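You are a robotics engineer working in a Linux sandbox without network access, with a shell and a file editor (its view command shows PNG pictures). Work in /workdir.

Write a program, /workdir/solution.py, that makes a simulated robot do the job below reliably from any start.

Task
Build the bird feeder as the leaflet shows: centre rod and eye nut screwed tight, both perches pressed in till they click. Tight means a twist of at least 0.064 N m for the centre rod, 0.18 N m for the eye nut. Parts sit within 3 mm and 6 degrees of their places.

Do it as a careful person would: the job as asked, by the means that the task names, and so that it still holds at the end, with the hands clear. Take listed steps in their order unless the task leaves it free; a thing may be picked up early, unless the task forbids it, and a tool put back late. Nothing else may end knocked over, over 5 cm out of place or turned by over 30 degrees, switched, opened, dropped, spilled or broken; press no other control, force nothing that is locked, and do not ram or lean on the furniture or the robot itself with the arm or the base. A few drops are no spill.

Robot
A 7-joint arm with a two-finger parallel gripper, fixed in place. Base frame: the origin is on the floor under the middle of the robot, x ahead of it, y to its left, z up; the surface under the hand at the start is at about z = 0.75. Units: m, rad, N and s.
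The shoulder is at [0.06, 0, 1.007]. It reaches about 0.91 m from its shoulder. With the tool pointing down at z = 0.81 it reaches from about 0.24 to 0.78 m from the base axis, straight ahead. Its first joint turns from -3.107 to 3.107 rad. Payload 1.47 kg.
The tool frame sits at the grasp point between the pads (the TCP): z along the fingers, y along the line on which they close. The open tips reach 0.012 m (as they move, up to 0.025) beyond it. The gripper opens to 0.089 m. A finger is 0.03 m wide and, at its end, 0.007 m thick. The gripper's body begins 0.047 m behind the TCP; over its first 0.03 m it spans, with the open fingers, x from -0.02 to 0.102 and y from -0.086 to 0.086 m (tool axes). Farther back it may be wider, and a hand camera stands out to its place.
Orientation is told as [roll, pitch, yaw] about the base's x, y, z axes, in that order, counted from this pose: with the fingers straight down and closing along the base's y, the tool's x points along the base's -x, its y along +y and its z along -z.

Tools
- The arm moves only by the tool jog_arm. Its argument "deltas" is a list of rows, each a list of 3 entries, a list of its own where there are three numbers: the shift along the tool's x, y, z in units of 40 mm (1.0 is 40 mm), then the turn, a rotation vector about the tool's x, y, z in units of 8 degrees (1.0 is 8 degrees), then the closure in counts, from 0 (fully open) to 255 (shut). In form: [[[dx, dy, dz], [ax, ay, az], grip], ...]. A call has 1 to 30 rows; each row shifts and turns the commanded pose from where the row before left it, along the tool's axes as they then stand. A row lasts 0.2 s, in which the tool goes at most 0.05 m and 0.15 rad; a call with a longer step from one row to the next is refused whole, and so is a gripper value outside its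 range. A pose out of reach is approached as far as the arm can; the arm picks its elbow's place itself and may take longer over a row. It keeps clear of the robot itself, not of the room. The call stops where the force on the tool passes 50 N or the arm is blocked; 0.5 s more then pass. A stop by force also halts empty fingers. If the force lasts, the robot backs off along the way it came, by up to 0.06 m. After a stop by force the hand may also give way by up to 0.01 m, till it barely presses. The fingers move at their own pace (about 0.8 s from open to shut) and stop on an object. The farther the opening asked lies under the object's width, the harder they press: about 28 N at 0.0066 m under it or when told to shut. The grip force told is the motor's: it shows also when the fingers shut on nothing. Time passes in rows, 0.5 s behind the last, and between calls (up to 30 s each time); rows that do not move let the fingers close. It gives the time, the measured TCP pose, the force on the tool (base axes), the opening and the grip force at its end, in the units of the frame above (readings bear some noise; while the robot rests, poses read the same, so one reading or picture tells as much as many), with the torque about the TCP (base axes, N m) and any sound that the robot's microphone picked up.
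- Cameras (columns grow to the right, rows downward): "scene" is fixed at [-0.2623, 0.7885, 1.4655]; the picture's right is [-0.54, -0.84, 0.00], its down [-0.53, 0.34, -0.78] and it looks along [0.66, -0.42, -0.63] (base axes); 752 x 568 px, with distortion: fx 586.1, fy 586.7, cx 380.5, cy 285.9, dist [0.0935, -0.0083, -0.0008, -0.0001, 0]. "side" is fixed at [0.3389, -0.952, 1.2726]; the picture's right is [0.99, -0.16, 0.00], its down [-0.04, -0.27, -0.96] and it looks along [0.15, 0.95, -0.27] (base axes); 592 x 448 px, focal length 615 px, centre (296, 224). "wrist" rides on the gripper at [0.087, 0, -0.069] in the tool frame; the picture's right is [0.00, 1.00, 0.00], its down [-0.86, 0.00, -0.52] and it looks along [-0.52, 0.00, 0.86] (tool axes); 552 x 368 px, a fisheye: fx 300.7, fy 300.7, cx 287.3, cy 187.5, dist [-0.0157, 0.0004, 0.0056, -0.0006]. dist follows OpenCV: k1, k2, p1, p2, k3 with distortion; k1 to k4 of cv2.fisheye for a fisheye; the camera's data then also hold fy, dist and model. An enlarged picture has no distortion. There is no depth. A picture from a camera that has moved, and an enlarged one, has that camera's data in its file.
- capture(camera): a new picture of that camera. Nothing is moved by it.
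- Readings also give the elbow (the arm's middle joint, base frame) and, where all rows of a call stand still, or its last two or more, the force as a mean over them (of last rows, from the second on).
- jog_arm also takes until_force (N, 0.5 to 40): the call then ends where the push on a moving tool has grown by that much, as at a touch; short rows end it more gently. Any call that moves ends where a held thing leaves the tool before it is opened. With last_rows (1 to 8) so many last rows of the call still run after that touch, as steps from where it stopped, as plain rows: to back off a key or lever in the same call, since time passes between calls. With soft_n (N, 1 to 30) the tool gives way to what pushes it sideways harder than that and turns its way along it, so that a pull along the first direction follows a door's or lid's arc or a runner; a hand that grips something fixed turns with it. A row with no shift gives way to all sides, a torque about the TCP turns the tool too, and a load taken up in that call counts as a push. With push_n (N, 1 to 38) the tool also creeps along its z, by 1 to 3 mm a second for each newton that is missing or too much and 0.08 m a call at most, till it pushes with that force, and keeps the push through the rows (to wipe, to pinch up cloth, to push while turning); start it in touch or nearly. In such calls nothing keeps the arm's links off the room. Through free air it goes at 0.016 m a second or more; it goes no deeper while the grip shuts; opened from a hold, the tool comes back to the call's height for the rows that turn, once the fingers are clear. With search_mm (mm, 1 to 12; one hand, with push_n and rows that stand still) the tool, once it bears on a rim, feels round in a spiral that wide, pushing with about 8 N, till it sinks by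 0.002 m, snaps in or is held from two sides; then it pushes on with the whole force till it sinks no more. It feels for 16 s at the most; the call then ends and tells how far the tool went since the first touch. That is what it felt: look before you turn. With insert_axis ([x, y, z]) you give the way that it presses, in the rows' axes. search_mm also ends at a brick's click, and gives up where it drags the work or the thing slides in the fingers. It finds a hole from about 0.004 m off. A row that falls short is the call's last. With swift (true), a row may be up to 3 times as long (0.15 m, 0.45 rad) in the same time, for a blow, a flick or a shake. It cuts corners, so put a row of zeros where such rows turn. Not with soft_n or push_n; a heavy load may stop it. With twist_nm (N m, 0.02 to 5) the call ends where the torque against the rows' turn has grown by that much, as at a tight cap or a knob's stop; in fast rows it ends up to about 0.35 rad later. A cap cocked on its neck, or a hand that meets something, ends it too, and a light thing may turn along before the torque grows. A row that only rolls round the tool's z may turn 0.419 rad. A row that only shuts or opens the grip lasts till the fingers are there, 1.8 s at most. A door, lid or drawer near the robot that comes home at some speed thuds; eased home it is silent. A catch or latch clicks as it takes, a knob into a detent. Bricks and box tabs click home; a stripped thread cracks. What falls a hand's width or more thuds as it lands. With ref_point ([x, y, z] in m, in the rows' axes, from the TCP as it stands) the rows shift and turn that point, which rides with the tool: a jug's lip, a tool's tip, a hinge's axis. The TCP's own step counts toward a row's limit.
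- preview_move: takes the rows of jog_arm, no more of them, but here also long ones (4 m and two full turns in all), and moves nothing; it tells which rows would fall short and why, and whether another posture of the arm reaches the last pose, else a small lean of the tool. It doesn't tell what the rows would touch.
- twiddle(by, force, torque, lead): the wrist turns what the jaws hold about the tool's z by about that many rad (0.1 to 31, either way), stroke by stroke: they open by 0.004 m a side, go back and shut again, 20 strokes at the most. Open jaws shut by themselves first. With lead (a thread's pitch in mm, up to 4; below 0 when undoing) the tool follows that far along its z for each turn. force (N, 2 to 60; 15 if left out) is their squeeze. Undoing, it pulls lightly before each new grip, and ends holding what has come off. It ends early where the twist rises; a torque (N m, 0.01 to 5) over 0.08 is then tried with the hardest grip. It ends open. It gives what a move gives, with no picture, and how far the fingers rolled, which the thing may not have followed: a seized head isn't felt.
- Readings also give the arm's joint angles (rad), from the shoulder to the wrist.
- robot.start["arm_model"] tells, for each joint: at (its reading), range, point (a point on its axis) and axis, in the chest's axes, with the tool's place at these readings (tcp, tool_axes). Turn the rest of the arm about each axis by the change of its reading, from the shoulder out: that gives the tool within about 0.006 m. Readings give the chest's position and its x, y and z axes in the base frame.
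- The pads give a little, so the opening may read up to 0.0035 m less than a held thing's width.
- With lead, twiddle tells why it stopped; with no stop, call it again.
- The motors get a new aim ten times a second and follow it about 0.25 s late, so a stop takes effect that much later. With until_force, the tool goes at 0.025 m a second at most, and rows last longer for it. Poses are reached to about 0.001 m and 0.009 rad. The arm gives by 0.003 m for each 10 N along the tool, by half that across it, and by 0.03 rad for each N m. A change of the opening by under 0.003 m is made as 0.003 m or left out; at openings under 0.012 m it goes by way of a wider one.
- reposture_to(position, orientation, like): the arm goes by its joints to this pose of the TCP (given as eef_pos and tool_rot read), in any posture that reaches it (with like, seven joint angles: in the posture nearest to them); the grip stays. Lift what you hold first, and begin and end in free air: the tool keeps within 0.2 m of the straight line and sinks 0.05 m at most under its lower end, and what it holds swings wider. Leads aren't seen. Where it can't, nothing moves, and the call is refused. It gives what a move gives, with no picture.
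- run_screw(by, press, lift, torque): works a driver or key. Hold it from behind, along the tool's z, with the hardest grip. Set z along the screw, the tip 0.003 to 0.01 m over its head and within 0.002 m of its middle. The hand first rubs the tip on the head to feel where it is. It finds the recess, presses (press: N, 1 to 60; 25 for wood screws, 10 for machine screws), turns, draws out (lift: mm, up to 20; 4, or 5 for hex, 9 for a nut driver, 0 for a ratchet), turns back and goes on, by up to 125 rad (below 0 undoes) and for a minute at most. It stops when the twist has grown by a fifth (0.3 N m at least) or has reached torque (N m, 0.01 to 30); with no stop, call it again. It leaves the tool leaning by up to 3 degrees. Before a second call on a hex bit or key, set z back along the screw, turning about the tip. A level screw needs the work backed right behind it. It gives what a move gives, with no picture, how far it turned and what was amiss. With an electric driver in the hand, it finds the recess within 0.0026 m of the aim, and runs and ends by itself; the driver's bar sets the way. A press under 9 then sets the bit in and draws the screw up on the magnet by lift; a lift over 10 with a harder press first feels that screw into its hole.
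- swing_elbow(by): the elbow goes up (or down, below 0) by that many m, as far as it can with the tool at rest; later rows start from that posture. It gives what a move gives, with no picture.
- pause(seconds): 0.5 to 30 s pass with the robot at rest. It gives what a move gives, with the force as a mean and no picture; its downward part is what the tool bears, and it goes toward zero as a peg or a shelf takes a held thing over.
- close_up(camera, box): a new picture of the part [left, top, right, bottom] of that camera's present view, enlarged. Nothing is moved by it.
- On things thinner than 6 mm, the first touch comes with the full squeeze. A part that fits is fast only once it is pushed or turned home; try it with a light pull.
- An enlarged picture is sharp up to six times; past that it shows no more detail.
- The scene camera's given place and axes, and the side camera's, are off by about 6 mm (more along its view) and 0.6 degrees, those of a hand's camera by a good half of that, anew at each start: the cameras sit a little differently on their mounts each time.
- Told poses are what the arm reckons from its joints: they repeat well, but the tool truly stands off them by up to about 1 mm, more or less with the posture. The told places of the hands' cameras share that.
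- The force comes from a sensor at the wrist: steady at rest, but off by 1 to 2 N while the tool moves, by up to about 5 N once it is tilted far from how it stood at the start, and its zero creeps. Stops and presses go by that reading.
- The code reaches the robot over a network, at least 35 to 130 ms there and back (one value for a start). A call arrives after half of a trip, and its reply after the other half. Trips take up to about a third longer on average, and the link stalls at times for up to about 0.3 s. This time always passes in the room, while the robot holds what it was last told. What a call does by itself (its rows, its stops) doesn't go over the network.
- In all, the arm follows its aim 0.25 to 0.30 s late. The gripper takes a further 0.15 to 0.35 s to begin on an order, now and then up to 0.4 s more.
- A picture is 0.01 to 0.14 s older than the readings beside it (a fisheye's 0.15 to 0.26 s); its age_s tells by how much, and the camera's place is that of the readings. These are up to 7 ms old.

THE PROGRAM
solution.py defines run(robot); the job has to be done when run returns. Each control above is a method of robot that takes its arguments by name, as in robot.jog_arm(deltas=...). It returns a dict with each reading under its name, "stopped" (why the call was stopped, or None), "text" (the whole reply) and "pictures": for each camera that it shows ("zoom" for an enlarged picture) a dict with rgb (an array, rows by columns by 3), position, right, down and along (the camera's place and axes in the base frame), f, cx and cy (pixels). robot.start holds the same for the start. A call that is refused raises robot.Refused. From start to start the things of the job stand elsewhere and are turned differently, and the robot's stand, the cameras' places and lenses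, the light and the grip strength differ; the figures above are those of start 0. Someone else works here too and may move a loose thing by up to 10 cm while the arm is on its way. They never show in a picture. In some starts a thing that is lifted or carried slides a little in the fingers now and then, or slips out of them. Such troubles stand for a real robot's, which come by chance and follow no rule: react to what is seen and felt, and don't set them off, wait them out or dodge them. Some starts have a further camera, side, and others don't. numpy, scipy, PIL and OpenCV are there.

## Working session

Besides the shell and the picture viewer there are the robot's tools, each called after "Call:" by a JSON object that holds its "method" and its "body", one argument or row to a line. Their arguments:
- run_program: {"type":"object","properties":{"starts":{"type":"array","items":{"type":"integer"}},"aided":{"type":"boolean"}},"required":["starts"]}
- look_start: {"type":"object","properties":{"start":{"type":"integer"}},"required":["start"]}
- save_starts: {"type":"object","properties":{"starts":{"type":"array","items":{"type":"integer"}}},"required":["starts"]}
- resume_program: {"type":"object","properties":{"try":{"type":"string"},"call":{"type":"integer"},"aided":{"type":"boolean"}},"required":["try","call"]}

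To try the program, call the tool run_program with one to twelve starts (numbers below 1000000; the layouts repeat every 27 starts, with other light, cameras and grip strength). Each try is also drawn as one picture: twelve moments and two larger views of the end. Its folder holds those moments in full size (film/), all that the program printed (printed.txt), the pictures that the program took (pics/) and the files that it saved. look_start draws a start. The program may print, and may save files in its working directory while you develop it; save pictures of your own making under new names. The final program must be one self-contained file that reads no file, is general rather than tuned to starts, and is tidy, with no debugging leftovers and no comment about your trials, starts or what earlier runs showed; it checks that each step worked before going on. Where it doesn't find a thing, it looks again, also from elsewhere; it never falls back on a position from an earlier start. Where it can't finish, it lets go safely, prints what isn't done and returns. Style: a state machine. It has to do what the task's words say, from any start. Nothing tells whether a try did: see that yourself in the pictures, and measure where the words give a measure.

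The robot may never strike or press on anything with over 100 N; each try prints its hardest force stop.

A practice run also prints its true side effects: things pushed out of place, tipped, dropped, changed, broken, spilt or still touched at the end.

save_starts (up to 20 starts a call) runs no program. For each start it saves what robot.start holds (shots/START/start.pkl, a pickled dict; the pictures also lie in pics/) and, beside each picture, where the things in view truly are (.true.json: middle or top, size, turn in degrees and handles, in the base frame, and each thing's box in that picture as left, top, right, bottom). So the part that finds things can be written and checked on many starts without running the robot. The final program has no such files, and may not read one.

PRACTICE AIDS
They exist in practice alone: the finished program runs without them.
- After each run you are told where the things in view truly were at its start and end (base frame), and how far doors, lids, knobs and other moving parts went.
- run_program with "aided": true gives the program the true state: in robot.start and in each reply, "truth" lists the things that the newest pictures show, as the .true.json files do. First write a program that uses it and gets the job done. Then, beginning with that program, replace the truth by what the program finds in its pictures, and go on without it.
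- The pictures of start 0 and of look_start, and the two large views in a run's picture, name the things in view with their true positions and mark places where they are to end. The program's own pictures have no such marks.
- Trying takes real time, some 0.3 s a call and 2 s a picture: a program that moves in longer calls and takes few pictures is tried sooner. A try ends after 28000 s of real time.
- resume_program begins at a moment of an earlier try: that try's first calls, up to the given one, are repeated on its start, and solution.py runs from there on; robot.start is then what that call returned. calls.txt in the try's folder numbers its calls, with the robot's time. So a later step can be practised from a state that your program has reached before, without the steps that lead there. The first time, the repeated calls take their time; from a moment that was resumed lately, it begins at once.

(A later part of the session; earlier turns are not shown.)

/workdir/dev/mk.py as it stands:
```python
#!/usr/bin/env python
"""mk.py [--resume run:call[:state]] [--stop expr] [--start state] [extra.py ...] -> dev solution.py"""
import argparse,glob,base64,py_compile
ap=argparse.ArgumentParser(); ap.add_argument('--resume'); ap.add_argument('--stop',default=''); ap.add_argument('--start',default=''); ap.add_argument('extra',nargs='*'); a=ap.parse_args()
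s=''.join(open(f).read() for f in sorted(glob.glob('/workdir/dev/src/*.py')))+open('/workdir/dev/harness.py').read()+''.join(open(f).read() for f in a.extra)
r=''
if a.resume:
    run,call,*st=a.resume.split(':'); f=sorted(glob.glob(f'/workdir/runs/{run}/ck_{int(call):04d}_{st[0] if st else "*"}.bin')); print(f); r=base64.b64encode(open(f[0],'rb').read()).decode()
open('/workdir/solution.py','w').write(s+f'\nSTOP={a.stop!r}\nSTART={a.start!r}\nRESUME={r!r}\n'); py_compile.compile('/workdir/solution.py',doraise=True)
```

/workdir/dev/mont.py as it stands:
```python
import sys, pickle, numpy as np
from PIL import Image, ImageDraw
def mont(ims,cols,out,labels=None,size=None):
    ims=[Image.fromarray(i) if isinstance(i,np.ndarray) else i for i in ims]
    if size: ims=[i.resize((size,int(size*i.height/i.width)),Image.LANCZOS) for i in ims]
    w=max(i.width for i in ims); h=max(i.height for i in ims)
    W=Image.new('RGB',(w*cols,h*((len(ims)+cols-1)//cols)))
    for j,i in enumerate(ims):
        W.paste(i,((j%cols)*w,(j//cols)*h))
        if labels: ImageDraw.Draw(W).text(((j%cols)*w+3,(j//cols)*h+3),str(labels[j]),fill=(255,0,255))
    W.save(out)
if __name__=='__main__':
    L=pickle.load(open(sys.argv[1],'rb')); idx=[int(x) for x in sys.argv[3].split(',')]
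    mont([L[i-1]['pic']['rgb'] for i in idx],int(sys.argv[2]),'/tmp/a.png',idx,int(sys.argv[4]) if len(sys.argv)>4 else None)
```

```bash
cd /workdir/dev; ./mk.py; cat core.py data.py | head -80; (time timeout 550 python t23.py) 2>&1 | tail -50
```

```text
import glob,os
_d=os.path.dirname(os.path.abspath(__file__))
for _f in sorted(glob.glob(_d+'/src/*.py')):
    exec(compile(open(_f).read(),_f,'exec'))
exec(open(_d+'/harness.py').read())
def trace(*a): print('   ',*a)
def show(*a): pass
def ck(run,call,st='*'): return load(open(sorted(glob.glob(f'/workdir/runs/{run}/ck_{call:04d}_{st}.bin'))[0],'rb').read())[0]
import pickle,json,time,sys
from mont import mont
np.set_printoptions(suppress=True,linewidth=160,precision=2)
def draw(view,items,others=(),k=1,im=None,col=(0,255,255)):
    im=cv2.resize(view.rgb,None,fx=k,fy=k,interpolation=cv2.INTER_CUBIC) if im is None else im
    for sh,T in items:
        pr=Probes(sh,T,view,others,2)
        for u in pr.pixels: cv2.circle(im,tuple(int(round(((a+0.5)*k-0.5)*8)) for a in u),7,col,-1,cv2.LINE_AA,3)
    return im
def truth(i):
    T={}
    for f in glob.glob(f'/workdir/shots/{i%27}/pics/*.true.json'):
        for x in json.load(open(f))['things']: T[(x['name'],tuple(x['centre']))]=x
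    return list(T.values())
def trueboard(i):
    t=truth(i); rod=[x for x in t if 'rod' in x['name']][0]; pe=[x for x in t if 'perch' in x['name']][0]
    B=turn(Z*rad(pe['yaw'])); B[:3,3]=np.array(rod['centre'])*1000-B[:3,:3]@[-175,-105,0]; B[2,3]=762; return B
def startof(i): return pickle.load(open(f'/workdir/shots/{i}/start.pkl','rb'))
def deg6(d): return (np.array(d)*[1,1,1,57.3,57.3,57.3]).round(2)
def pfit(fn,p,obs,psig=2.0,its=4,tsig=(3,3,3,.025,.025,.025)):
    """obs: list of (views, pose)"""
    from scipy.optimize import least_squares
    p=np.array(p,float); Ts=[o[1] for o in obs]; n=len(p)
    for it in range(its):
        data=[]; sh=fn(p); shs=[fn(p+0.01*e) for e in np.eye(n)]
        for k,(o,T) in enumerate(zip(obs,Ts)):
          for v in o[0]:
            pr=Probes(sh,T,v,(),14); of,w=pr.nearest([6,4,2,2,2,2,2,2][it]); eye=apply(inverse(T),v.eye); lines=sh.outline(eye)
            d=lines[:,1]-lines[:,0]; t=np.clip(((pr.points[:,None]-lines[:,0])*d).sum(2)/((d*d).sum(1)+1e-12),0,1)
            idx=np.linalg.norm(lines[:,0]+t[...,None]*d-pr.points[:,None],axis=2).argmin(1); t=t[np.arange(len(idx)),idx][:,None]
            pts=lambda L_:L_[idx,0]*(1-t)+L_[idx,1]*t
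            Jp=np.array([((v.project(apply(T,pts(s.outline(eye))))-pr.pixels)*pr.across).sum(1)/0.01 for s in shs]).T
            data.append((k,of,w,pr.slopes,Jp))
        def res(x):
            return np.concatenate([np.sqrt(w)*(o-J@x[n+6*k:n+6+6*k]-Jp@x[:n]) for (k,o,w,J,Jp) in data]+[x[:n]/psig,x[n:]/np.tile(tsig,len(obs))])
        x=least_squares(res,np.zeros(n+6*len(obs)),loss='cauchy',f_scale=[2,1.5,.7,.7,.7,.7,.7,.7][it]).x
        p=p+x[:n]; Ts=[T@motion(x[n+6*k:n+6+6*k]) for k,T in enumerate(Ts)]
    print(fn.__name__,p.round(2),np.median(abs(res(x))).round(2))
    return p,Ts
def picmap(run):
    """dev call number -> picture file (pictures that the program asked for)"""
    d=sorted(glob.glob(f'/workdir/runs/{run}*'))[0]
    calls=[int(l.split()[0]) for l in open(d+'/replies.txt') if l.split()[1] in ('close_up','capture')]
    fs=sorted((f for f in glob.glob(d+'/pics/*.png') if not os.path.basename(f).startswith('000')),key=lambda f:int(os.path.basename(f).split('_')[0]))
    assert len(fs)==len(calls),(len(fs),len(calls))
    return dict(zip(calls,fs))
def pic(f):
    p=json.load(open(f[:-4]+'.json')); p['rgb']=cv2.imread(f)[...,::-1].copy(); return p
Plan.__new__.__defaults__=(None,)
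from core import *
def views_of(run, b, calls):
    pm=picmap(run); out=[]
    for c in calls:
        p=pic(pm[c]); told=frame(np.array(p['position'])*1000,p['down'],p['along'])
        fingers=Shape(); fingers.solids=hand_shape(89).solids[:12]
        out.append(View(p,b.eyes.correction,[(fingers,told@inverse(b.eyes.mount))]))
    return out
def lastck(run,call,st='*'):
    fs=[f for f in sorted(glob.glob(f'/workdir/runs/{run}/ck_*_{st}.bin')) if int(os.path.basename(f)[3:7])<=call]
    return load(open(fs[-1],'rb').read())[0]
DROPS=[('024_start15',[74],[87,90],(285,427,768)),('024_start21',[75],[101,186],(336,336,853)),('024_start16',[313],[319,331,336],(323,489,777)),('024_start25',[233],[227,230],(206,605,813))]
024_start15 centre rod 3.9 [(232, 0.44, 0.57), (213, 0.43, 0.59), (175, 0.39, 0.49), (171, 0.37, 0.56), (161, 0.35, 0.51)] [284.25 427.35 768.53] (285, 427, 768) 90
    3.2s cost 10.6 False True 12 [ 0.  0. 60.] lean [30, 60] up [0. 0. 1.] at [-300.1  -125.01   73.  ] 22
    0.0s cost 0.0 True False 12 [ 0  0 80] lean [0, 0] up [-0. -0.  1.] at [ 0.  -0.  85.5] 28
024_start21 centre rod 3.8 [(146, 0.19, 0.83), (130, 0.19, 0.83), (86, 0.25, 0.61), (64, 0.18, 0.62), (58, 0.18, 0.57)] [336.91 335.06 854.26] (336, 336, 853) 0
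    0.0s cost 0.0 True False 12 [ 0  0 80] lean [0, 0] up [-0.  0.  1.] at [-0.  -0.  85.5] 28
024_start16 second pane 4.5 [(1189, 0.85, 0.88), (539, 0.59, 0.57), (487, 0.54, 0.57), (462, 0.33, 0.8), (273, 0.25, 0.61)] [324.36 488.2  777.83] (323, 489, 777) 120
   drag [-39.86 -68.2   -0.09] [-86.34  86.72  44.63] [ 0.  0. -1.] 5.3s
    4.5s cost 28.0 False True 60 [18.   1.1 30. ] lean [0, 0] up [0. 1. 0.] at [-260.  -125.     1.5] 66
    4.2s cost 18.8 False True 60 [ 0.   1.1 30. ] lean [30, 66] up [ 0.99 -0.1  -0.  ] at [ -0.   -64.59  59.21] 76
    2.4s cost 5.4 True False 3 [14  0 45] lean [55, 36] up [0. 0. 1.] at [  0. -34.  62.] 19
024_start25 first gable wall 4.1 [(572, 0.7, 0.4), (488, 0.62, 0.39), (469, 0.4, 0.53), (404, 0.6, 0.33), (400, 0.53, 0.37)] [205.24 605.36 807.77] (206, 605, 813) 61
    mark 0.9469276296395468 0.12360162
    3.3s cost 26.4 False True 60 [-3  0  5] lean [2, 30] up [-1.  0.  0.] at [-260.   -124.99    6.  ] 76
    1.8s cost 21.2 False True 60 [0 0 3] lean [60, 42] up [ 0.   -0.5  -0.86] at [-260.03 -124.93   50.72] 76
    2.1s cost 10.7 False True 12 [ 0  0 55] lean [30, 30] up [ 0. -1.  0.] at [-260.03 -124.94   45.  ] 28
    0.2s cost 6.4 True False 12 [ 0 15 66] lean [50, 40] up [ 0. -0.  1.] at [56. -0. 60.] 28
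022_start7 centre rod 3.0 [(177, 0.45, 0.64), (176, 0.45, 0.64), (176, 0.45, 0.64), (159, 0.44, 0.65), (156, 0.44, 0.64)] [422.98 302.4  786.  ] None 90
    1.8s cost 10.1 False True 12 [ 0.  0. 60.] lean [60, 30] up [0. 0. 1.] at [-360.02 -125.06   73.  ] 28
    0.0s cost 0.0 True False 12 [ 0  0 80] lean [0, 0] up [-0. -0.  1.] at [-0.   0.  85.5] 28
022_start15 second pane 3.5 [(652, 0.72, 0.76), (315, 0.45, 0.58), (280, 0.45, 0.52), (240, 0.41, 0.45), (129, 0.27, 0.36)] [317.74 203.43 770.6 ] None 78
   drag [37.27 21.44 -0.01] [ -36.88 -175.07   27.86] [ 0.  0. -1.] 22.9s
   drag [27.57 47.59  0.01] [  20.13 -185.74   25.03] [ 0.  0. -1.] 1.3s
    8.0s cost 28.6 False True 60 [36.   1.1 30. ] lean [0, 0] up [0. 1. 0.] at [-320.  -125.     1.5] 70
    5.5s cost 20.6 False True 60 [18.   1.1 30. ] lean [60, 36] up [-0.99 -0.11  0.  ] at [-0.   64.59 59.21] 76
    2.3s cost 5.0 True False 3 [14  0 45] lean [55, 36] up [ 0. -0.  1.] at [  0. -34.  62.] 19

real	1m32.916s
user	1m54.159s
sys	0m1.147s
```

```bash
cd /workdir/dev; cat src/a_geometry.py src/d_arm.py
```

```text
"""Builds the bird feeder of the leaflet with one arm, a hand camera and a wrist force sensor.

Lengths are in mm and poses are 4 x 4 matrices; only the class Arm speaks the robot's units.
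"""
import collections
import contextlib
import functools
import itertools

import cv2
import numpy as np
from scipy.ndimage import gaussian_filter1d
from scipy.optimize import least_squares
from scipy.spatial import ConvexHull
from scipy.spatial.distance import cdist
from scipy.spatial.transform import Rotation

# ----------------------------------------------------------------------------------------------
# Geometry
# ----------------------------------------------------------------------------------------------
X, Y, Z = np.eye(3)
rad = np.radians
CHANCE = np.random.default_rng(0)


def unit(vector):
    return np.asarray(vector, float) / (np.linalg.norm(vector) + 1e-12)


def shift(x, y=None, z=None):
    pose = np.eye(4)
    pose[:3, 3] = x if y is None else (x, y, z)
    return pose


def turn(rotation_vector):
    pose = np.eye(4)
    pose[:3, :3] = cv2.Rodrigues(np.asarray(rotation_vector, float))[0]
    return pose


def frame(origin, y_axis, z_axis):
    """The pose with this origin and z axis whose y axis is nearest to y_axis."""
    pose = shift(origin)
    z_axis = unit(z_axis)
    x_axis = unit(np.cross(y_axis, z_axis))
    pose[:3, :3] = np.column_stack([x_axis, np.cross(z_axis, x_axis), z_axis])
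    return pose


def motion(six):
    """A small motion from three shifts and a rotation vector."""
    return shift(six[:3]) @ turn(six[3:])


def inverse(pose):
    result = np.eye(4)
    result[:3, :3] = pose[:3, :3].T
    result[:3, 3] = -pose[:3, :3].T @ pose[:3, 3]
    return result


def apply(pose, points):
    return np.asarray(points, float) @ pose[:3, :3].T + pose[:3, 3]


def rotation_vector(pose):
    return Rotation.from_matrix(pose[:3, :3]).as_rotvec()


def difference(a, b):
    """The motion, as six numbers in a's axes, that takes pose a to pose b."""
    step = inverse(a) @ b
    return np.concatenate([step[:3, 3], rotation_vector(step)])


def apart(a, b):
    """The distance and the angle between two poses."""
    six = difference(a, b)
    return np.linalg.norm(six[:3]), np.linalg.norm(six[3:])


def between(a, b, share):
    return a @ motion(difference(a, b) * share)


def steps(waypoints, length, angle):
    """The poses along straight lines through the waypoints, no farther apart than this length and angle."""
    path = [waypoints[0]]
    for start, goal in itertools.pairwise(waypoints):
        count = max(1, int(np.ceil(max(np.divide(apart(start, goal), (length, angle))) - 1e-6)))
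        path += [between(start, goal, (k + 1) / count) for k in range(count)]
    return path


def raised(pose, height):
    return shift(0, 0, height) @ pose


def backed(tool, distance):
    """A tool's pose drawn back along its pads, as steeply upward as they allow."""
    return shift(distance * unit(Z - tool[2, 1] * tool[:3, 1])) @ tool


def heading(vector):
    return np.arctan2(vector[1], vector[0])


def pointing(azimuth, slant):
    """The direction that is so far off straight down, towards an azimuth."""
    return np.array([np.cos(azimuth) * np.sin(slant), np.sin(azimuth) * np.sin(slant), -np.cos(slant)])


def about(point, rotation_vector):
    """A turn about a point."""
    return shift(point) @ turn(rotation_vector) @ shift(-np.asarray(point, float))


def angle_between(a, b):
    return np.arccos(np.clip(unit(a) @ unit(b), -1, 1))


def ring(centre, radius, axis=Z, count=24):
    angles = np.arange(count) * 2 * np.pi / count
    axes = frame(centre, Y if abs(axis[1]) < 0.9 else X, axis)
    return apply(axes, np.column_stack([np.cos(angles), np.sin(angles), 0 * angles]) * radius)


def rectangle(x, y, z, length, width):
    signs = np.array([(-1, -1, 0), (1, -1, 0), (1, 1, 0), (-1, 1, 0)])
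    return signs * (length / 2, width / 2, 0) + (x, y, z)


def ball(centre, radius):
    return np.concatenate([ring(centre, radius, axis, 8) for axis in (X, Y, Z)])


def along_lines(counts):
    """For points spread along lines, so many on each: the index of each point's line, and its share of the way."""
    counts = np.clip(counts, 1, 150).astype(int)
    shares = np.concatenate([(np.arange(count) + 0.5) / count for count in counts])
    return np.repeat(np.arange(len(counts)), counts), shares[:, None]


def spread_evenly(weights, count):
    """So many indices, each standing for an equal share of the weights."""
    sums = np.cumsum(weights, dtype=float)
    return np.searchsorted(sums, (np.arange(count) + 0.5) / count * sums[-1])


def turned(turns, vectors):
    """Each vector after its own rotation matrix."""
    return (turns @ vectors[..., None])[..., 0]


def random_turns(sizes):
    """Rotation matrices, from rotation vectors that scatter by these sizes."""
    return Rotation.from_rotvec(CHANCE.normal(size=sizes.shape) * sizes).as_matrix()


def within(points, low, high, margin):
    margin = max(margin, 0)
    return points[((points > low - margin) & (points < high + margin)).all(1)]


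class Solid:
    """A convex body."""

    def __init__(self, corners):
        hull = ConvexHull(corners)
        self.corners = hull.points[hull.vertices]
        planes = np.unique(hull.equations.round(5), axis=0)
        self.normals, self.offsets = planes[:, :3], planes[:, 3]
        self.low, self.high = self.corners.min(0), self.corners.max(0)
        self.centre = (self.low + self.high) / 2
        self.radius = np.linalg.norm(self.corners - self.centre, axis=1).max()
        self.edges = [hull.points[np.delete(face, k)]
                      for index, face in enumerate(hull.simplices) for k, other in enumerate(hull.neighbors[index])
                      if index < other and hull.equations[index, :3] @ hull.equations[other, :3] < 0.9999]

    def distance(self, points):
        """A lower bound of the distance of points, negative inside."""
        return (points @ self.normals.T + self.offsets).max(1)

    def entry(self, eye, points, skin):
        """At which share of the way from the eye to each point the body, grown by skin, is met; else at 1."""
        start = self.normals @ eye + self.offsets - skin
        slope = (points - eye) @ self.normals.T
        cut = -start / np.where(np.abs(slope) < 1e-9, 1e-9, slope)
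        enter = np.where(slope <= -1e-9, cut, 0).max(1)
        leave = np.minimum(np.where(slope > -1e-9, cut, 1).min(1), 1)
        return np.where(enter < leave, enter, 1)


class Shape:
    """A rigid thing: convex solids, and the straight and round outlines that a camera sees."""

    def __init__(self):
        self.solids, self.lines, self.tubes = [], [], []

    def loop(self, points):
        self.lines += list(zip(points, np.roll(points, -1, axis=0)))
        return self

    def hull(self, *corners):
        self.solids.append(Solid(np.concatenate(corners)))
        return self

    def prism(self, outline, sweep, drawn=True):
        outline = np.asarray(outline, float)
        if drawn:
            self.loop(outline).loop(outline + sweep)
            self.lines += list(zip(outline, outline + sweep))
        return self.hull(outline, outline + sweep)

    def box(self, x, y, z, length, width, height, drawn=True):
        return self.prism(rectangle(x, y, z, length, width), height * Z, drawn)

    def cylinder(self, a, b, radius, ends=True):
        a, b = np.asarray(a, float), np.asarray(b, float)
        self.tubes.append((a, b, radius))
        if ends:
            self.loop(ring(a, radius, unit(b - a), 32)).loop(ring(b, radius, unit(b - a), 32))
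        return self.prism(ring(a, radius, unit(b - a), 16 if radius > 5 else 8), b - a, drawn=False)

    def corners(self):
        return np.concatenate([solid.corners for solid in self.solids])

    def bounds(self):
        return self.corners.min(0), self.corners.max(0)

    @property
    def centre(self):
        return np.mean(self.bounds, axis=0)

    @property
    def radius(self):
        return np.linalg.norm(np.ptp(self.bounds, axis=0)) / 2

    def cloud(self):
        """Points along the edges of the solids."""
        return np.concatenate([np.linspace(a, b, int(np.linalg.norm(b - a) / 2.5) + 2)
                               for solid in self.solids for a, b in solid.edges])

    def distance(self, points, limit):
        """The least distance of the points, counted up to the limit."""
        points = within(points, *self.bounds, limit)
        for solid in self.solids if len(points) else ():
            near = within(points, solid.low, solid.high, limit)
            if len(near):
                limit = min(limit, solid.distance(near).min())
        return limit

    def room(self, other, pose, limit):
        """The distance to another shape that stands at this pose, counted up to the limit."""
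        corners = apply(pose, other.corners)
        if (corners.min(0) > self.bounds[1] + limit).any() or (corners.max(0) < self.bounds[0] - limit).any():
            return limit
        limit = self.distance(apply(pose, other.cloud), limit)
        return other.distance(apply(inverse(pose), self.cloud), limit) if limit > 0 else limit

    def entry(self, eye, points, skin=0.0):
        shares = np.ones(len(points))
        rays = points - eye
        rays /= np.linalg.norm(rays, axis=1, keepdims=True)
        for solid in self.solids:
            way = solid.centre - eye
            near = way @ way - (rays @ way) ** 2 < (solid.radius + 2 * abs(skin)) ** 2
            if near.any():
                shares[near] = np.minimum(shares[near], solid.entry(eye, points[near], skin))
        return shares

    def outline(self, eye):
        """The lines of the shape with the flanks of its tubes, as seen from the eye."""
        lines = list(self.lines)
        for a, b, radius in self.tubes:
            axis = unit(b - a)
            out = eye - a - axis * ((eye - a) @ axis)
            lean = min(radius / (np.linalg.norm(out) + 1e-9), 1.0)
            if lean < 0.8:
                for side in (-1, 1):
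                    flank = lean * unit(out) + side * np.sqrt(1 - lean ** 2) * np.cross(axis, unit(out))
                    lines.append((a + radius * flank, b + radius * flank))
        return np.array(lines, float)


def first_hit(things, eye, points, skin=0.0):
    """At which share of the way from the eye to each point the first of these shapes, in their poses, is met."""
    shares = np.ones(len(points))
    for shape, pose in things:
        back = inverse(pose)
        shares = np.minimum(shares, shape.entry(apply(back, eye), apply(back, points), skin))
    return shares


# ----------------------------------------------------------------------------------------------
# The arm
# ----------------------------------------------------------------------------------------------
class Setback(Exception):
    """A step did not go as planned."""


class Lost(Setback):
    """A part is not where it was thought to be."""


class Refusal(Setback):
    """The robot has refused a call, and nothing has moved."""


class Kinematics:
    """The arm's joint model, for telling which poses it reaches and how the wrist has to turn."""

    def __init__(self, start):
        model = start["arm_model"]
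        chest = shift(np.array(start["chest position"]) * 1000)
        chest[:3, :3] = np.array(start["chest axes"]).T
        self.zero = np.array(model["at"])
        self.low, self.high = np.array(model["range"]).T
        self.points = apply(chest, np.array(model["point"]) * 1000)
        self.axes = np.array([unit(chest[:3, :3] @ axis) for axis in model["axis"]])
        self.tool = chest @ frame(np.array(model["tcp"]) * 1000, *model["tool_axes"][1:])

    def forward(self, joints):
        """The tool's pose, and how it moves with each joint."""
        pose = np.eye(4)
        points, axes = np.empty((2, 7, 3))
        for k in range(7):
            points[k], axes[k] = apply(pose, self.points[k]), pose[:3, :3] @ self.axes[k]
            step = turn(self.axes[k] * (joints[k] - self.zero[k]))
            step[:3, 3] = self.points[k] - step[:3, :3] @ self.points[k]
            pose = pose @ step
        pose = pose @ self.tool
        return pose, np.vstack([np.cross(axes, pose[:3, 3] - points).T / 300, axes.T])

    def solve(self, pose, seed=None):
        """Joint angles with the elbow up that reach the pose with room to spare, or None."""
        if seed is None:
            bearing = heading(pose[:3, 3] - 250 * pose[:3, 2] - self.points[0])
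            seed = np.array([bearing, 0.4, 0, 1.5, 0, 1.1, 0])
            seed[6] = rotation_vector(inverse(self.forward(seed)[0]) @ pose)[2]
        joints = np.array(seed, float)
        moving = [0, 1, 3, 4, 5, 6]
        for _ in range(30):
            now, slopes = self.forward(joints)
            error = np.concatenate([(pose - now)[:3, 3] / 300, cv2.Rodrigues(pose[:3, :3] @ now[:3, :3].T)[0][:, 0]])
            if np.linalg.norm(error) < 1e-3:
                joints[6] = (joints[6] + np.pi) % (2 * np.pi) - np.pi
                roomy = (joints > self.low + 0.1).all() and (joints < self.high - 0.1).all()
                return joints if roomy and joints[3] > 0.6 and abs(joints[4]) < 2.0 else None
            slopes = slopes[:, moving]
            step = np.linalg.solve(slopes.T @ slopes + 1e-3 * np.eye(6), slopes.T @ error)
            joints[moving] += step * min(1.0, 0.5 / np.abs(step).max())
        return None


class Arm:
    """Moves the tool to poses and keeps the newest readings."""

    ROW_SHIFT, ROW_TURN, ROWS = 40.0, rad(8), 30

    def __init__(self, robot):
        self.robot = robot
        self.reply = robot.start
        self.kinematics = Kinematics(robot.start)
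        self.aim = self.pose
        self.closure = 0
        self.still = True
        self.snapped = False

    @property
    def pose(self):
        pose = shift(np.array(self.reply["eef_pos"]) * 1000)
        pose[:3, :3] = Rotation.from_euler("xyz", self.reply["tool_rot"]).as_matrix()
        return pose @ DOWN

    @property
    def gap(self):
        return self.reply["finger_gap"] * 1000

    @property
    def force(self):
        return np.array(self.reply.get("mean force", self.reply["wrist_force"]))

    @property
    def twist(self):
        return np.array(self.reply["moment"]) @ self.pose[:3, 2]

    @property
    def joints(self):
        return np.array(self.reply["joint angles"])

    def body(self):
        """The upper arm, the forearm and the hand, as shapes with their poses."""
        shoulder, elbow = self.kinematics.points[0], np.array(self.reply["elbow"]) * 1000
        links = Shape().cylinder(shoulder, elbow, 65).cylinder(elbow, apply(self.pose, -290 * Z), 70)
        return [(links, np.eye(4)), (hand_shape(round(self.gap)), self.pose)]

    def call(self, control, **arguments):
        try:
            self.reply = getattr(self.robot, control)(**arguments)
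        except self.robot.Refused as refusal:
            raise Refusal(f"{control} was refused: {refusal}") from refusal
        heard = " ".join(line for line in self.reply["text"].splitlines() if line.startswith("heard"))
        self.snapped |= "snap" in heard or "click" in heard
        if heard: trace(heard)
        if "left the tool" in (self.reply["stopped"] or ""):
            self.aim, self.still = self.pose, False
            raise Lost("it slipped out of the fingers")
        return self.reply["stopped"]

    def follow(self, waypoints, step=35.0, swing=0.13, **options):
        """Goes straight from waypoint to waypoint. Returns why it stopped early, or None."""
        path = steps([self.aim, *waypoints], step, swing)
        for first in range(0, len(path) - 1, self.ROWS):
            piece = path[first:first + self.ROWS + 1]
            moves = [difference(a, b) for a, b in itertools.pairwise(piece)]
            rows = [[(move[:3] / self.ROW_SHIFT).tolist(), (move[3:] / self.ROW_TURN).tolist(), self.closure]
                    for move in moves]
            stopped = self.call("jog_arm", deltas=rows, **options)
            self.aim = piece[-1]
            self.still = apart(piece[-2], piece[-1])[0] + 100 * apart(piece[-2], piece[-1])[1] < 0.1
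            if stopped:
                self.aim = self.nearest_on(piece)
                return stopped
        return None

    def nearest_on(self, path):
        """Where on a path that was cut short the commanded pose has stayed."""
        pose = self.pose
        poses = [between(a, b, share) for a, b in itertools.pairwise(path) for share in np.linspace(0, 1, 21)]
        nearest = min(poses, key=lambda other: np.dot(apart(pose, other), (1, 100)))
        return nearest if np.dot(apart(pose, nearest), (1, 100)) < 4 else pose

    def move(self, *waypoints, step=35.0, **options):
        """Goes through free air."""
        stopped = self.follow(waypoints, step, **options)
        if stopped:
            raise Setback(f"the arm was stopped: {stopped}")
        distance, angle = apart(self.pose, self.aim)
        if distance > 1.5 or angle > 0.014:
            self.aim = self.pose
            if self.follow(waypoints[-1:], step, **options) or apart(self.pose, waypoints[-1])[0] > 4:
                self.aim = self.pose
                raise Setback("the arm does not reach its aim")

    def over(self, pose, height, way=raised):
        """The pose so high over this one, or as high as the arm reaches."""
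        while height > 0 and self.kinematics.solve(way(pose, height)) is None:
            height -= 5 if height < 40 else 15
        return way(pose, max(height, 0))

    def rise(self, height, way=raised):
        self.move(self.over(self.aim, height, way), step=6)

    def rest(self, rows=2, **options):
        return self.follow([self.aim] * rows, **options)

    def calm(self):
        """Lets the arm come to rest, for a picture or a reading."""
        if not self.still:
            self.rest(2)

    def trim(self):
        """Takes the measured pose as the commanded one; only in free air."""
        self.calm()
        self.aim = self.pose

    def feel_for_hole(self, reach):
        """Presses down and feels round in a spiral till what is held sinks in."""
        self.call("jog_arm", deltas=[[[0, 0, 0], [0, 0, 0], self.closure]] * 3, push_n=10, search_mm=reach,
                  insert_axis=(-self.pose[2, :3]).tolist())
        self.aim = self.pose

    def closure_for(self, gap):
        """Sets the opening that the next rows ask for."""
        self.closure = int(np.clip(round(255 * (1 - gap / WIDE_OPEN)), 0, 255))

    def set_gap(self, gap):
        self.closure_for(gap)
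        self.rest(1)

    def untwist(self):
        """Brings an elbow that has drifted aside back over the arm, with the tool staying where it is."""
        pose = self.aim
        while abs(self.joints[2]) > 0.4:
            twist = self.joints[2]
            seed = self.joints - np.clip(twist, -0.5, 0.5) * np.array([-1, 0, 1, 0, 0, 0, 0])
            joints = self.kinematics.solve(pose, seed)
            if joints is None or abs(joints - self.joints).max() > 1.2:
                return
            try:
                stopped = self.call("reposture_to", position=(pose[:3, 3] / 1000).tolist(), like=joints.tolist(),
                                    orientation=Rotation.from_matrix((pose @ DOWN)[:3, :3]).as_euler("xyz").tolist())
            except Refusal:
                return
            self.aim, self.still = self.pose, False
            if stopped:
                raise Setback(f"the arm was stopped: {stopped}")
            if abs(self.joints[2]) > abs(twist) - 0.1:
                return

    def route(self, start, goal):
        """A straight way on which the tool turns as the joints allow."""
        first, last = self.kinematics.solve(start), self.kinematics.solve(goal)
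        if last is None:
            raise Setback("a pose is out of reach")
        first = self.joints if first is None else first
        first[6] += 2 * np.pi * round((self.joints[6] - first[6]) / (2 * np.pi)) * (start is self.aim)
        count = int(max(apart(start, goal)[0] / 35, np.abs(last - first)[4:].max() / 0.12)) + 1
        way = []
        for share in np.arange(1, count) / count:
            pose = self.kinematics.forward(first + share * (last - first))[0]
            pose[:3, 3] = start[:3, 3] + share * (goal - start)[:3, 3]
            way.append(pose)
        return way + [goal]
```

```bash
cd /workdir/dev; ls /workdir/runs; /usr/bin/time -v python t22.py 026_start15 026_start2 2>&1 | egrep -v '^\s+(Command|User|System|Percent|Average|Major|Minor|Volun|Invol|Swaps|File|Socket|Signals|Page|Exit)'
```

```text
022_start15
022_start19
022_start24
022_start4
022_start7
022_start9
024_start15
024_start16
024_start17
024_start18
024_start20
024_start21
024_start22
024_start23
024_start25
024_start26
024_start7
024_start9
025_start15
025_start9
026_start0
026_start1
026_start15
026_start16
026_start2
026_start21
026_start22
026_start23
026_start25
026_start26
026_start3
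026_start9
bash: line 236: /usr/bin/time: No such file or directory
```

```bash
cd /workdir/dev; cat src/e_find.py src/f_world.py
```

```text
# ----------------------------------------------------------------------------------------------
# Finding things
# ----------------------------------------------------------------------------------------------
def find_floor(views, height):
    """The pose of the board, from the wooden rectangle of the feeder floor, or None."""
    cell = 4.0
    xs, ys = np.meshgrid(np.arange(-100, 1000, cell), np.arange(-900, 900, cell))
    grid = np.stack([xs, ys, np.full_like(xs, height + FLOOR_TOP)], -1)
    offsets = np.stack(np.meshgrid(*[np.arange(-48, 49) * cell] * 2), -1)
    best = Sighting(None, 0.7, 0)
    for view in views:
        wood = cv2.remap(view.tint("wood"), view.project(grid).astype(np.float32), None, cv2.INTER_LINEAR)
        peaks = []
        for yaw in rad(np.arange(0, 180, 5)):
            outside = (np.abs(offsets @ turn(Z * yaw)[:2, :2]) - (120, 95)).max(-1)
            stencil = (outside < 0) - 0.7 * ((outside > 5) & (outside < 35))
            match = cv2.filter2D(wood, -1, stencil.astype(np.float32))
            row, column = np.unravel_index(match.argmax(), match.shape)
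            peaks.append((match.max(), yaw, xs[row, column], ys[row, column]))
        _, yaw, x, y = max(peaks)
        seen = fit(FLOOR, shift(x, y, height) @ turn(Z * yaw), [view], (12, 12, 5, 0.3, 0.3, 4))
        if seen.share > best.share and view.shows(view.project(apply(seen.pose, FLOOR.corners))).mean() > 0.6:
            best = seen
    return best.pose


def find_leaflet(views, board, others):
    """The pose of the leaflet in the board's frame, from its white border, or None."""
    left, right, _, top_left = np.array(LEAFLET.lines)[:, 0]
    along, up, shares = unit(right - left), unit(top_left - left), np.linspace(0.03, 0.97, 12)[:, None]
    border = np.concatenate([left + shares * (right - left), left + shares * (top_left - left),
                             right + shares * (top_left - left)])
    inward = np.repeat([up, along, -along], len(shares), axis=0)
    feet = np.mgrid[-280:281:10, 150:421:6, TABLE_TOP:TABLE_TOP + 1].reshape(3, -1).T

    def contrast(view, pose):
        inner, outer = (np.log(view.colours(apply(board, feet[:, None] + apply(pose, border + step * inward))).min(-1) + 20)
                        for step in (7, -7))
        return np.nan_to_num(np.clip(inner - outer, -0.7, 0.7)).mean(1)

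    poses = [turn(Z * yaw) for yaw in rad(range(-30, 31, 3))]
    contrasts = np.array([np.mean([contrast(view, pose) for view in views], axis=0) for pose in poses])
    pose, foot = np.unravel_index(contrasts.argmax(), contrasts.shape)
    seen = fit(LEAFLET, board @ shift(feet[foot]) @ poses[pose], views, (12, 12, 2, 1, 0.3, 3), others)
    return inverse(board) @ seen.pose if contrasts.max() > 0.12 and seen.share > 0.3 else None


@functools.cache
class Sketch:
    """Points on the outlines and the faces of a shape, counted from its middle, as seen from many directions."""

    def __init__(self, shape):
        index = np.arange(200) + 0.5
        self.directions = pointing(2.39996 * index, np.arccos(1 - index / 100)).T
        sides = [self.side(shape, direction) for direction in self.directions]
        self.points, self.runs, self.lengths = (np.array(column, np.float32) for column in zip(*sides))
        self.edges = self.runs.shape[1]

    @staticmethod
    def side(shape, direction):
        """Points on the visible outlines and faces, the directions of those outlines, and their length."""
        eye = shape.centre + 400 * direction
        lines = shape.outline(eye)
        runs = lines[:, 1] - lines[:, 0]
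        index, share = along_lines(np.linalg.norm(runs, axis=1) / 1.5)
        points = lines[index, 0] + share * runs[index]
        lengths = (np.linalg.norm(np.cross(runs, direction), axis=1) / np.bincount(index))[index]
        lengths *= shape.entry(eye, points, -0.25) == 1
        edges = spread_evenly(lengths, 64)
        behind = np.mgrid[-1.3:1.3:70j, -1.3:1.3:70j, -1:0].reshape(3, -1).T * shape.radius
        behind = apply(frame(shape.centre, Y + 0.1 * X, direction), behind)
        shares = shape.entry(eye, behind)
        spots = spread_evenly(shares < 1, 32)
        spots = eye + shares[spots, None] * (behind[spots] - eye)
        return np.concatenate([points[edges], spots]) - shape.centre, runs[index[edges]], lengths.sum()

    def facing(self, turns, towards):
        """For each turn of the shape, the index of the side that faces that way."""
        return ((towards[..., None, :] @ turns)[:, 0] @ self.directions.T).argmax(1)


class Evidence:
    """What a picture shows that no known thing accounts for: edges, sorted by their direction, and a colour."""

    TURNS = 8
    BLURS = (3.5, 1.8, 0.9)

    def __init__(self, view, kind, things, bench):
        distance = np.linalg.norm(view.on_level(view.size / 2, bench.level) - view.eye)
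        self.view = view = view.reduced(1.8 * distance)
        self.scale = view.focal / distance
        self.pixels = np.dstack(np.meshgrid(*map(np.arange, view.size))).astype(np.float32)
        far = view.eye + 2000 * view.rays(self.pixels[1::3, 1::3])
        depth = 2000 * first_hit([*things, *view.blockers], view.eye, far.reshape(-1, 3)).reshape(far.shape[:2])
        self.depth = cv2.resize(depth.astype(np.float32), view.size.tolist(), interpolation=cv2.INTER_NEAREST)
        blocked = self.covered(view.blockers + [thing for thing in things if thing[0] is LEAFLET])
        blocked |= ~bench.holds(view.on_level(self.pixels, bench.level))

        alike = self.covered([thing for thing in things if thing[0] in bench.coloured(kind.colour)])
        if kind.colour in ("blue", "grey"):
            alike |= ~self.covered(things)
            blocked |= apply(inverse(bench.board), view.on_level(self.pixels, bench.level + TABLE_TOP))[..., 1] < TABLE_EDGE
        tint = cv2.morphologyEx(view.tint(kind.colour), cv2.MORPH_CLOSE, np.ones((3, 3), np.uint8))
        weight = {"grey": 0.1, "blue": 0.3}.get(kind.colour, 0.6)
        self.colour = weight * np.where(blocked | alike & (tint > 0.5), 0, 2 * tint - 1)

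        edges, self.along = self.sharp_edges()
        self.fresh = np.zeros(edges.shape, bool)
        self.edges = np.zeros((len(self.BLURS), self.TURNS, *edges.shape), np.float16)
        for k, known in enumerate(self.known_edges(things) | blocked):
            fresh = edges * np.maximum(np.cos(2 * self.along - 2 * np.pi * k / self.TURNS), 0) ** 3 * ~known
            self.fresh |= fresh > 0.4
            clutter = 0.12 + np.minimum(cv2.blur(fresh, (61, 61)) * 4 * self.scale, 0.3)
            for level, blur in enumerate(np.multiply(self.BLURS, self.scale)):
                near = np.tanh(4 * blur * cv2.GaussianBlur(fresh, (0, 0), blur)) - clutter
                self.edges[level, k] = np.where(known, np.maximum(near, 0), near)

    def covered(self, things):
        masks = [self.view.silhouette(shape, pose) for shape, pose in things] + [np.zeros(self.depth.shape, np.uint8)]
        return cv2.dilate(np.max(masks, axis=0), np.ones((5, 5), np.uint8)) > 0

    def sharp_edges(self):
        """How much each pixel is the crest of a sharp edge, from 0 to 1, and the direction of that edge."""
        tones = 2 * self.view.tones - self.view.tones.mean(2, keepdims=True)
        slopes, broad = (np.gradient(image, axis=1) + 1j * np.gradient(image, axis=0)
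                         for image in (tones, cv2.GaussianBlur(tones, (0, 0), 2.5)))
        tensor = (slopes ** 2).mean(2)
        strength, across = np.sqrt(np.abs(tensor)), np.angle(tensor) / 2
        step = np.dstack([np.cos(across), np.sin(across)])
        beside = np.maximum(*(cv2.remap(strength, self.pixels + side * step, None, cv2.INTER_LINEAR) for side in SIDES))
        sharp = np.maximum(((slopes - broad) * slopes.conj()).real.mean(2) / (strength + 1e-6), 0)
        faint = max(0.025, 3.5 * np.median(sharp))
        return (strength >= beside) * sharp ** 4 / (sharp ** 4 + faint ** 4), across + np.pi / 2

    def known_edges(self, things):
        """For each direction, where the picture is bound to have edges."""
        view, masks = self.view, np.zeros((self.TURNS, *self.depth.shape), np.uint8)
        for shape, pose in things:
            lines = apply(pose, shape.outline(apply(inverse(pose), view.eye)))
            runs = lines[:, 1] - lines[:, 0]
            index, share = along_lines(np.linalg.norm(runs, axis=1) / 1.5)
            rows, columns, seen = self.find(apply(inverse(view.pose), lines[index, 0] + share * runs[index]))
            directions = self.direction(np.diff(view.project(lines), axis=1)[index[seen], 0])
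            for near in range(-2, 3):
                masks[(directions + near) % self.TURNS, rows[seen], columns[seen]] = 1
        width = 2 * round(2 * self.scale) + 1
        return np.array([cv2.dilate(mask, np.ones((width, width), np.uint8)) for mask in masks], bool)

    def direction(self, runs):
        return np.rint(np.arctan2(runs[..., 1], runs[..., 0]) * (self.TURNS / np.pi)).astype(int) % self.TURNS

    def find(self, points):
        """The rows and columns of points in the camera's frame, and whether they are in sight."""
        view = self.view
        pixels = (points[..., :2] * (view.focal / np.maximum(points[..., 2:], 1)) + view.centre + 0.5).astype(int)
        columns, rows = (np.clip(pixels[..., k], 0, view.size[k] - 1) for k in (0, 1))
        shown = (columns == pixels[..., 0]) & (rows == pixels[..., 1])
        return rows, columns, shown & (points[..., 2] < self.depth[rows, columns] + 4)

    def merit(self, sketch, turns, centres, level):
        """For each pose, the length of its outline times how well the edges and the colour bear it out."""
        view, edges = self.view, slice(sketch.edges)
        sides = sketch.facing(turns, view.eye - centres)
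        into_view = (turns.transpose(0, 2, 1) @ view.pose[:3, :3]).astype(np.float32)
        points = sketch.points[sides] @ into_view + apply(inverse(view.pose), centres).astype(np.float32)[:, None]
        runs = sketch.runs[sides] @ into_view
        directions = self.direction(runs[..., :2] * points[:, edges, 2:] - points[:, edges, :2] * runs[..., 2:])
        rows, columns, seen = self.find(points)
        outline = self.edges[level][directions, rows[:, edges], columns[:, edges]] * seen[:, edges]
        faces = (self.colour[rows, columns] * seen)[:, sketch.edges:]
        return (outline.mean(1, dtype=float) + faces.mean(1)) * sketch.lengths[sides]


class Hunt:
    """Looks in pictures for a part that may lie in any way, by breeding poses that account for the evidence."""

    def __init__(self, part, views, bench):
        self.kind, self.shape, self.views, self.bench = part.kind, part.shape, views, bench
        self.sketch, self.others = Sketch(part.shape), bench.things(part)
        self.relief = Relief(bench.board, self.others)
        self.evidence = [Evidence(view, part.kind, self.others, bench) for view in views]

    def floating(self, turns, centres):
        """How high each pose hovers over the things under it."""
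        under = self.sketch.points[self.sketch.facing(turns, -Z)] @ turns.transpose(0, 2, 1) + centres[:, None]
        heights = self.relief.heights(under)
        overhead = heights > under[..., 2].max(1, keepdims=True) + 10
        return (under[..., 2] - np.where(overhead, self.bench.level, heights)).min(1)

    def merit(self, turns, centres, level):
        merit = sum(evidence.merit(self.sketch, turns, centres, level) for evidence in self.evidence)
        return merit * (1 - 0.02 * np.minimum(np.abs(self.floating(turns, centres)), 20))

    def seeds(self, evidence, near, count):
        """Poses, at rest or propped up, that each lay one point of the outline along a fresh edge."""
        view, sketch = evidence.view, self.sketch
        fresh = evidence.fresh
        pixels, along = evidence.pixels[fresh], evidence.along[fresh]
        odds = np.exp(4 * cv2.dilate(evidence.colour, np.ones((5, 5), np.uint8))[fresh])
        if near is not None:
            distances = np.linalg.norm(view.on_level(pixels, near[2]) - near, axis=1)
            odds /= 1 + (distances / (self.shape.radius + 40)) ** 4
        chosen = CHANCE.choice(len(odds), count, p=odds.astype(float) / odds.sum(dtype=float))
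        pixels, along = pixels[chosen], along[chosen]
        rays = view.rays(pixels)
        normals = np.cross(rays, view.rays(pixels + np.column_stack([np.cos(along), np.sin(along)])))

        tilts = CHANCE.choice([0, 0, 0.2, 0.45, 2], (count, 1)) * (1, 1, 0)
        rests = CHANCE.choice([rest[:3, :3] for rest in self.kind.rests], count)
        turns = random_turns(np.tile(9 * Z, (count, 1))) @ random_turns(tilts) @ rests
        picked = sketch.facing(turns, -rays), CHANCE.integers(sketch.edges, size=count)
        runs = turned(turns, sketch.runs[picked])
        level = np.linalg.norm(normals[:, :2], axis=1) * np.linalg.norm(runs[:, :2], axis=1) + 1e-12
        swings = np.arccos(np.clip(-normals[:, 2] * runs[:, 2] / level, -1, 1)) * CHANCE.choice(SIDES, count)
        turns = Rotation.from_rotvec(np.outer(heading(normals.T) - heading(runs.T) + swings, Z)).as_matrix() @ turns
        centres = view.on_level(pixels, self.bench.level + 20) - turned(turns, sketch.points[picked])
        for _ in range(2):
            centres -= rays * (self.floating(turns, centres) / np.minimum(rays[:, 2], -0.2))[:, None]
        return turns, centres

    def varied(self, turns, centres, size):
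        """Poses a little off these: turned about a point of the shape, shifted, or moved along a line of sight."""
        count = len(turns)
        sizes = size * np.exp(0.7 * CHANCE.normal(size=(count, 1)))
        tilted, shifted, sighted = CHANCE.random((3, count, 1)) < 0.6
        pivots = turned(turns, CHANCE.choice(self.sketch.points.reshape(-1, 3), count))
        swings = random_turns(sizes / self.shape.radius * (Z + tilted * (1.5, 1.5, 0)))
        sights = centres - CHANCE.choice([view.eye for view in self.views], count)
        sights *= CHANCE.normal(size=(count, 1)) / np.linalg.norm(sights, axis=1, keepdims=True)
        shifts = 0.6 * shifted * CHANCE.normal(size=(count, 3)) + 1.5 * sighted * sights
        return swings @ turns, centres + pivots - turned(swings, pivots) + sizes * shifts

    def unalike(self, turns, centres, merit, count, distance):
        """The indices of the best poses, of which few lie within this distance of one another."""
        order = np.argsort(-merit)
        places = np.column_stack([centres, (turns * np.ptp(self.shape.bounds, axis=0) / 2).reshape(-1, 9)])[order]
        crowded = np.triu(cdist(places, places) < distance, 1).sum(0) > 1
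        return order[~crowded][:count]

    def breed(self, near, guesses):
        """The best poses that are left when many have been varied again and again, and the worse ones dropped."""
        seeds = [(np.array([pose[:3, :3]]), apply(pose, [self.shape.centre])) for pose in guesses]
        for evidence in self.evidence:
            for _ in range(6 * evidence.fresh.any()):
                turns, centres = self.seeds(evidence, near, 3300)
                best = np.argsort(-evidence.merit(self.sketch, turns, centres, 0))[:150 // len(self.views)]
                seeds.append((turns[best], centres[best]))
        if not seeds:
            return []
        turns, centres = (np.concatenate(column) for column in zip(*seeds))
        for keep, level, size in ((600, 0, 4), (300, 0, 4), (150, 1, 3), (60, 1, 2), (24, 2, 1.2)):
            merit = self.merit(turns, centres, level)
            best = self.unalike(turns, centres, merit, keep, 2.5 * size)
            turns, centres, merit = turns[best], centres[best], merit[best]
            for _ in range(5):
                brood = 3000 // len(merit)
                young = self.varied(np.repeat(turns, brood, 0), np.repeat(centres, brood, 0), size)
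                rated = self.merit(*young, level)
                best = rated.reshape(-1, brood).argmax(1) + brood * np.arange(len(merit))
                better = rated[best] > merit
                turns[better], centres[better], merit[better] = (values[best[better]] for values in (*young, rated))
        return [frame(centres[k] - turns[k] @ self.shape.centre, *turns[k].T[1:]) for k in np.argsort(-merit)]

    def fitted(self, pose, spread):
        centre = apply(pose, self.shape.centre)
        views = [view for view in self.views if view.shows(view.project(centre))]
        seen = fit(self.shape, pose, views, spread, self.others, inverse(pose) @ shift(centre))
        merit = self.merit(np.array([seen.pose[:3, :3]]), apply(seen.pose, [self.shape.centre]), 1)[0]
        return Find(seen.pose, merit * seen.share, merit / max(len(views), 1) / self.sketch.lengths.mean(), seen.share)

    def finds(self, near=None, guesses=()):
        """The likeliest poses of the part, the best first; one that is at rest is preferred a little."""
        poses = []
        for pose in self.breed(near, guesses):
            if len(poses) < 4 and all(np.dot(self.kind.error(pose, other), (1, 30)) > 8 for other in poses):
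                poses.append(pose)
        finds = [self.fitted(self.kind.squared(pose), (1, 1, 1.5, 2, 2, 2)) for pose in [*poses, *guesses]]
        flat = [self.fitted(self.bench.laid_flat(self.kind, find.pose), (1.5, 1.5, 0.3, 0.2, 0.2, 3)) for find in finds]
        finds += [find._replace(merit=1.1 * find.merit) for find in flat]
        return sorted(finds, key=lambda find: -find.merit)


Find = collections.namedtuple("Find", "pose merit fullness share")


def read_mark(mark, pose, views, others):
    """The pose, turned about if the dark hollows of the mark are on the other side; None if no view tells."""
    sides = [(unit(view.eye - apply(side, mark.hollow.mean(0))) @ side[:3, :3] @ mark.facing, side, view)
             for side in (pose, pose @ mark.about) for view in views]
    for facing, side, view in sorted(sides, key=lambda item: -item[0]):
        samples = [apply(side, points) for points in (mark.hollow, mark.rim)]
        hollow, rim = (view.colours(points[view.sees(points, others) & view.shows(view.project(points))])[:, :2].sum(1)
                       for points in samples)
        if facing > 0.55 and min(len(hollow), len(rim)) >= 12:
            darker = np.log((np.percentile(rim, 60) + 20) / (np.percentile(hollow, 25) + 20))
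            trace("mark", facing, darker)
            return side if darker > 0.45 else side @ mark.about
    return None


# ----------------------------------------------------------------------------------------------
# The bench, and ways across it
# ----------------------------------------------------------------------------------------------
class Relief:
    """A map of how high things stand, which errs on the low side near their edges."""

    CELL, REACH = 3, np.array([600, 360])

    def __init__(self, board, things):
        self.board = board
        cells = np.stack(np.meshgrid(*[np.arange(-reach, reach, self.CELL) for reach in self.REACH], TABLE_TOP), -1)
        shares = first_hit(things, apply(board, 1e5 * Z), apply(board, cells.reshape(-1, 3))).reshape(cells.shape[:2])
        self.map = cv2.erode(board[2, 3] + TABLE_TOP + (1 - shares) * 1e5, np.ones((3, 3), np.uint8))

    def heights(self, points):
        local = apply(inverse(self.board), points)[..., :2]
        cells = (np.clip(local + self.REACH, 0, 2 * self.REACH - self.CELL) / self.CELL + 0.5).astype(int)
        return self.map[cells[..., 1], cells[..., 0]]


class Bench:
    """What is known of the things before the robot."""

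    HEIGHT = 762.0

    def __init__(self):
        self.board = self.leaflet = None
        self.drift = np.eye(4)
        self.parts = kit()

    def pose(self, part):
        return self.board @ part.pose

    def note(self, part, pose):
        part.pose = inverse(self.board) @ pose

    def follow_floor(self, pose):
        """Moves the board's frame along with the floor, which has some play, while all that is not on it stays."""
        back = inverse(pose) @ self.board
        self.board = pose
        self.drift, self.leaflet = back @ self.drift, None if self.leaflet is None else back @ self.leaflet
        for part in self.parts:
            part.rack = None if part.rack is None else back @ part.rack
            if part.pose is not None and not part.near(part.pose, part.place):
                part.pose = back @ part.pose

    def things(self, *skipped):
        """Shapes with their poses in the base frame."""
        if self.board is None:
            return []
        things = [(shape, self.board if shape is FLOOR else self.board @ self.drift)
                  for shape in (BOARD, FLOOR, FITTINGS) if shape not in skipped]
        things += [(part.shape, self.pose(part)) for part in self.parts
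                   if part.pose is not None and part not in skipped]
        return things + ([] if self.leaflet is None else [(LEAFLET, self.board @ self.leaflet)])

    @property
    def level(self):
        return self.HEIGHT if self.board is None else self.board[2, 3]

    def holds(self, points):
        """Whether points lie on the board or so near it that a part may be there."""
        local = apply(inverse(self.board), points)
        return (np.abs(local[..., 0]) < 560) & (np.abs(local[..., 1] - 45) < 295)

    def coloured(self, colour):
        """The shapes that have a colour."""
        shapes = [part.shape for part in self.parts if part.kind.colour == colour]
        return shapes + {"wood": [FLOOR], "grey": [FITTINGS], "blue": [FITTINGS]}.get(colour, [])

    def ground(self, point):
        """The height of the surface under a point."""
        x, y, _ = apply(inverse(self.board), point)
        top = FLOOR_TOP if abs(x) < 120 and abs(y) < 95 else 0 if abs(x) < 410 and abs(y + 5) < 165 else TABLE_TOP
        return self.level + top

    def laid_flat(self, kind, pose):
        """A part's pose on the surface under it, in the resting pose that is nearest."""
        up = max(((pose @ twin)[:3, :3] @ rest[2, :3] for twin in kind.twins for rest in kind.rests), key=Z.dot)
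        centre = apply(pose, kind.shape.centre)
        pose = about(centre, unit(np.cross(up, Z)) * angle_between(up, Z)) @ pose
        return raised(pose, self.ground(centre) - apply(pose, kind.shape.corners)[:, 2].min())

    def room(self, shape, pose, things, limit, table=True):
        """How far a shape stays from the things and the table, counted up to the limit."""
        if table:
            limit = min(limit, apply(pose, shape.corners)[:, 2].min() - self.level - TABLE_TOP)
        back = inverse(pose)
        for other, place in things:
            if limit <= 0:
                break
            limit = shape.room(other, back @ place, limit)
        return limit


class Pilot:
    """Takes the hand, and what it holds, across the bench."""

    CLEARANCES = (65.0, 100.0, 175.0, 235.0)

    def __init__(self, arm, bench):
        self.arm, self.bench = arm, bench
        self.load, self.held = None, None

    def bodies(self):
        """The shapes that ride with the tool, with their poses in its frame."""
        bodies = [(hand_shape(round(self.arm.gap)), np.eye(4))]
        return bodies + ([] if self.load is None else [(self.load.shape, self.held)])

    def room(self, tool, limit=15.0):
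        things = self.bench.things(self.load)
        for shape, pose in self.bodies():
            limit = self.bench.room(shape, tool @ pose, things, limit)
        return limit

    def is_free(self, way):
        """Whether a way keeps its distance from all things, but for straight above its ends."""
        poses = steps(way, 12.0, 0.12)
        gone = np.cumsum([0] + [np.linalg.norm((b - a)[:2, 3]) + 100 * apart(a, b)[1]
                                for a, b in itertools.pairwise(poses)])
        first, last = (min(self.room(pose), 4) - 1.5 for pose in (poses[0], poses[-1]))
        needs = np.minimum(12.0, np.minimum(first + 0.2 * gone, last + 0.2 * (gone[-1] - gone)))
        return all(self.room(pose, need + 0.1) >= need for pose, need in zip(poses, needs) if need > 0)

    def overhead(self, pose, clearance):
        """A pose above this one with all that the arm carries so high over the board, if the arm reaches it."""
        lowest = min(apply(pose @ place, shape.corners)[:, 2].min() for shape, place in self.bodies())
        return self.arm.over(pose, self.bench.level + clearance - lowest)

    def ways(self, start, goal):
        distance, angle = apart(start, goal)
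        if np.linalg.norm((goal - start)[:2, 3]) < 50 and angle < 0.5:
            yield [goal]
        across = self.arm.route(start, goal)
        for clearance in self.CLEARANCES[self.load is None:]:
            yield [self.overhead(pose, clearance) for pose in [start, *across]] + [goal]
        middle = shift(np.append(400 * unit((start + goal)[:2, 3]), self.bench.level + 300))
        for turned in (start, goal):
            middle[:3, :3] = turned[:3, :3]
            if self.arm.kinematics.solve(middle) is not None:
                across = self.arm.route(start, middle) + self.arm.route(middle, goal)
                yield [self.overhead(pose, self.CLEARANCES[2]) for pose in [start, *across]] + [goal]

    def can_stand(self, tool, room):
        return self.arm.kinematics.solve(tool) is not None and self.room(tool, room) >= room

    def travel(self, goal):
        start = self.arm.aim
        for way in self.ways(start, goal):
            if self.is_free([start, *way]):
                if len(way) > 1 and self.room(way[-2], 20) >= 20:
                    self.arm.move(*way[:-1])
                    self.arm.untwist()
                    way = way[-1:]
                return self.arm.move(*way)
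        raise Setback("there is no free way")
```

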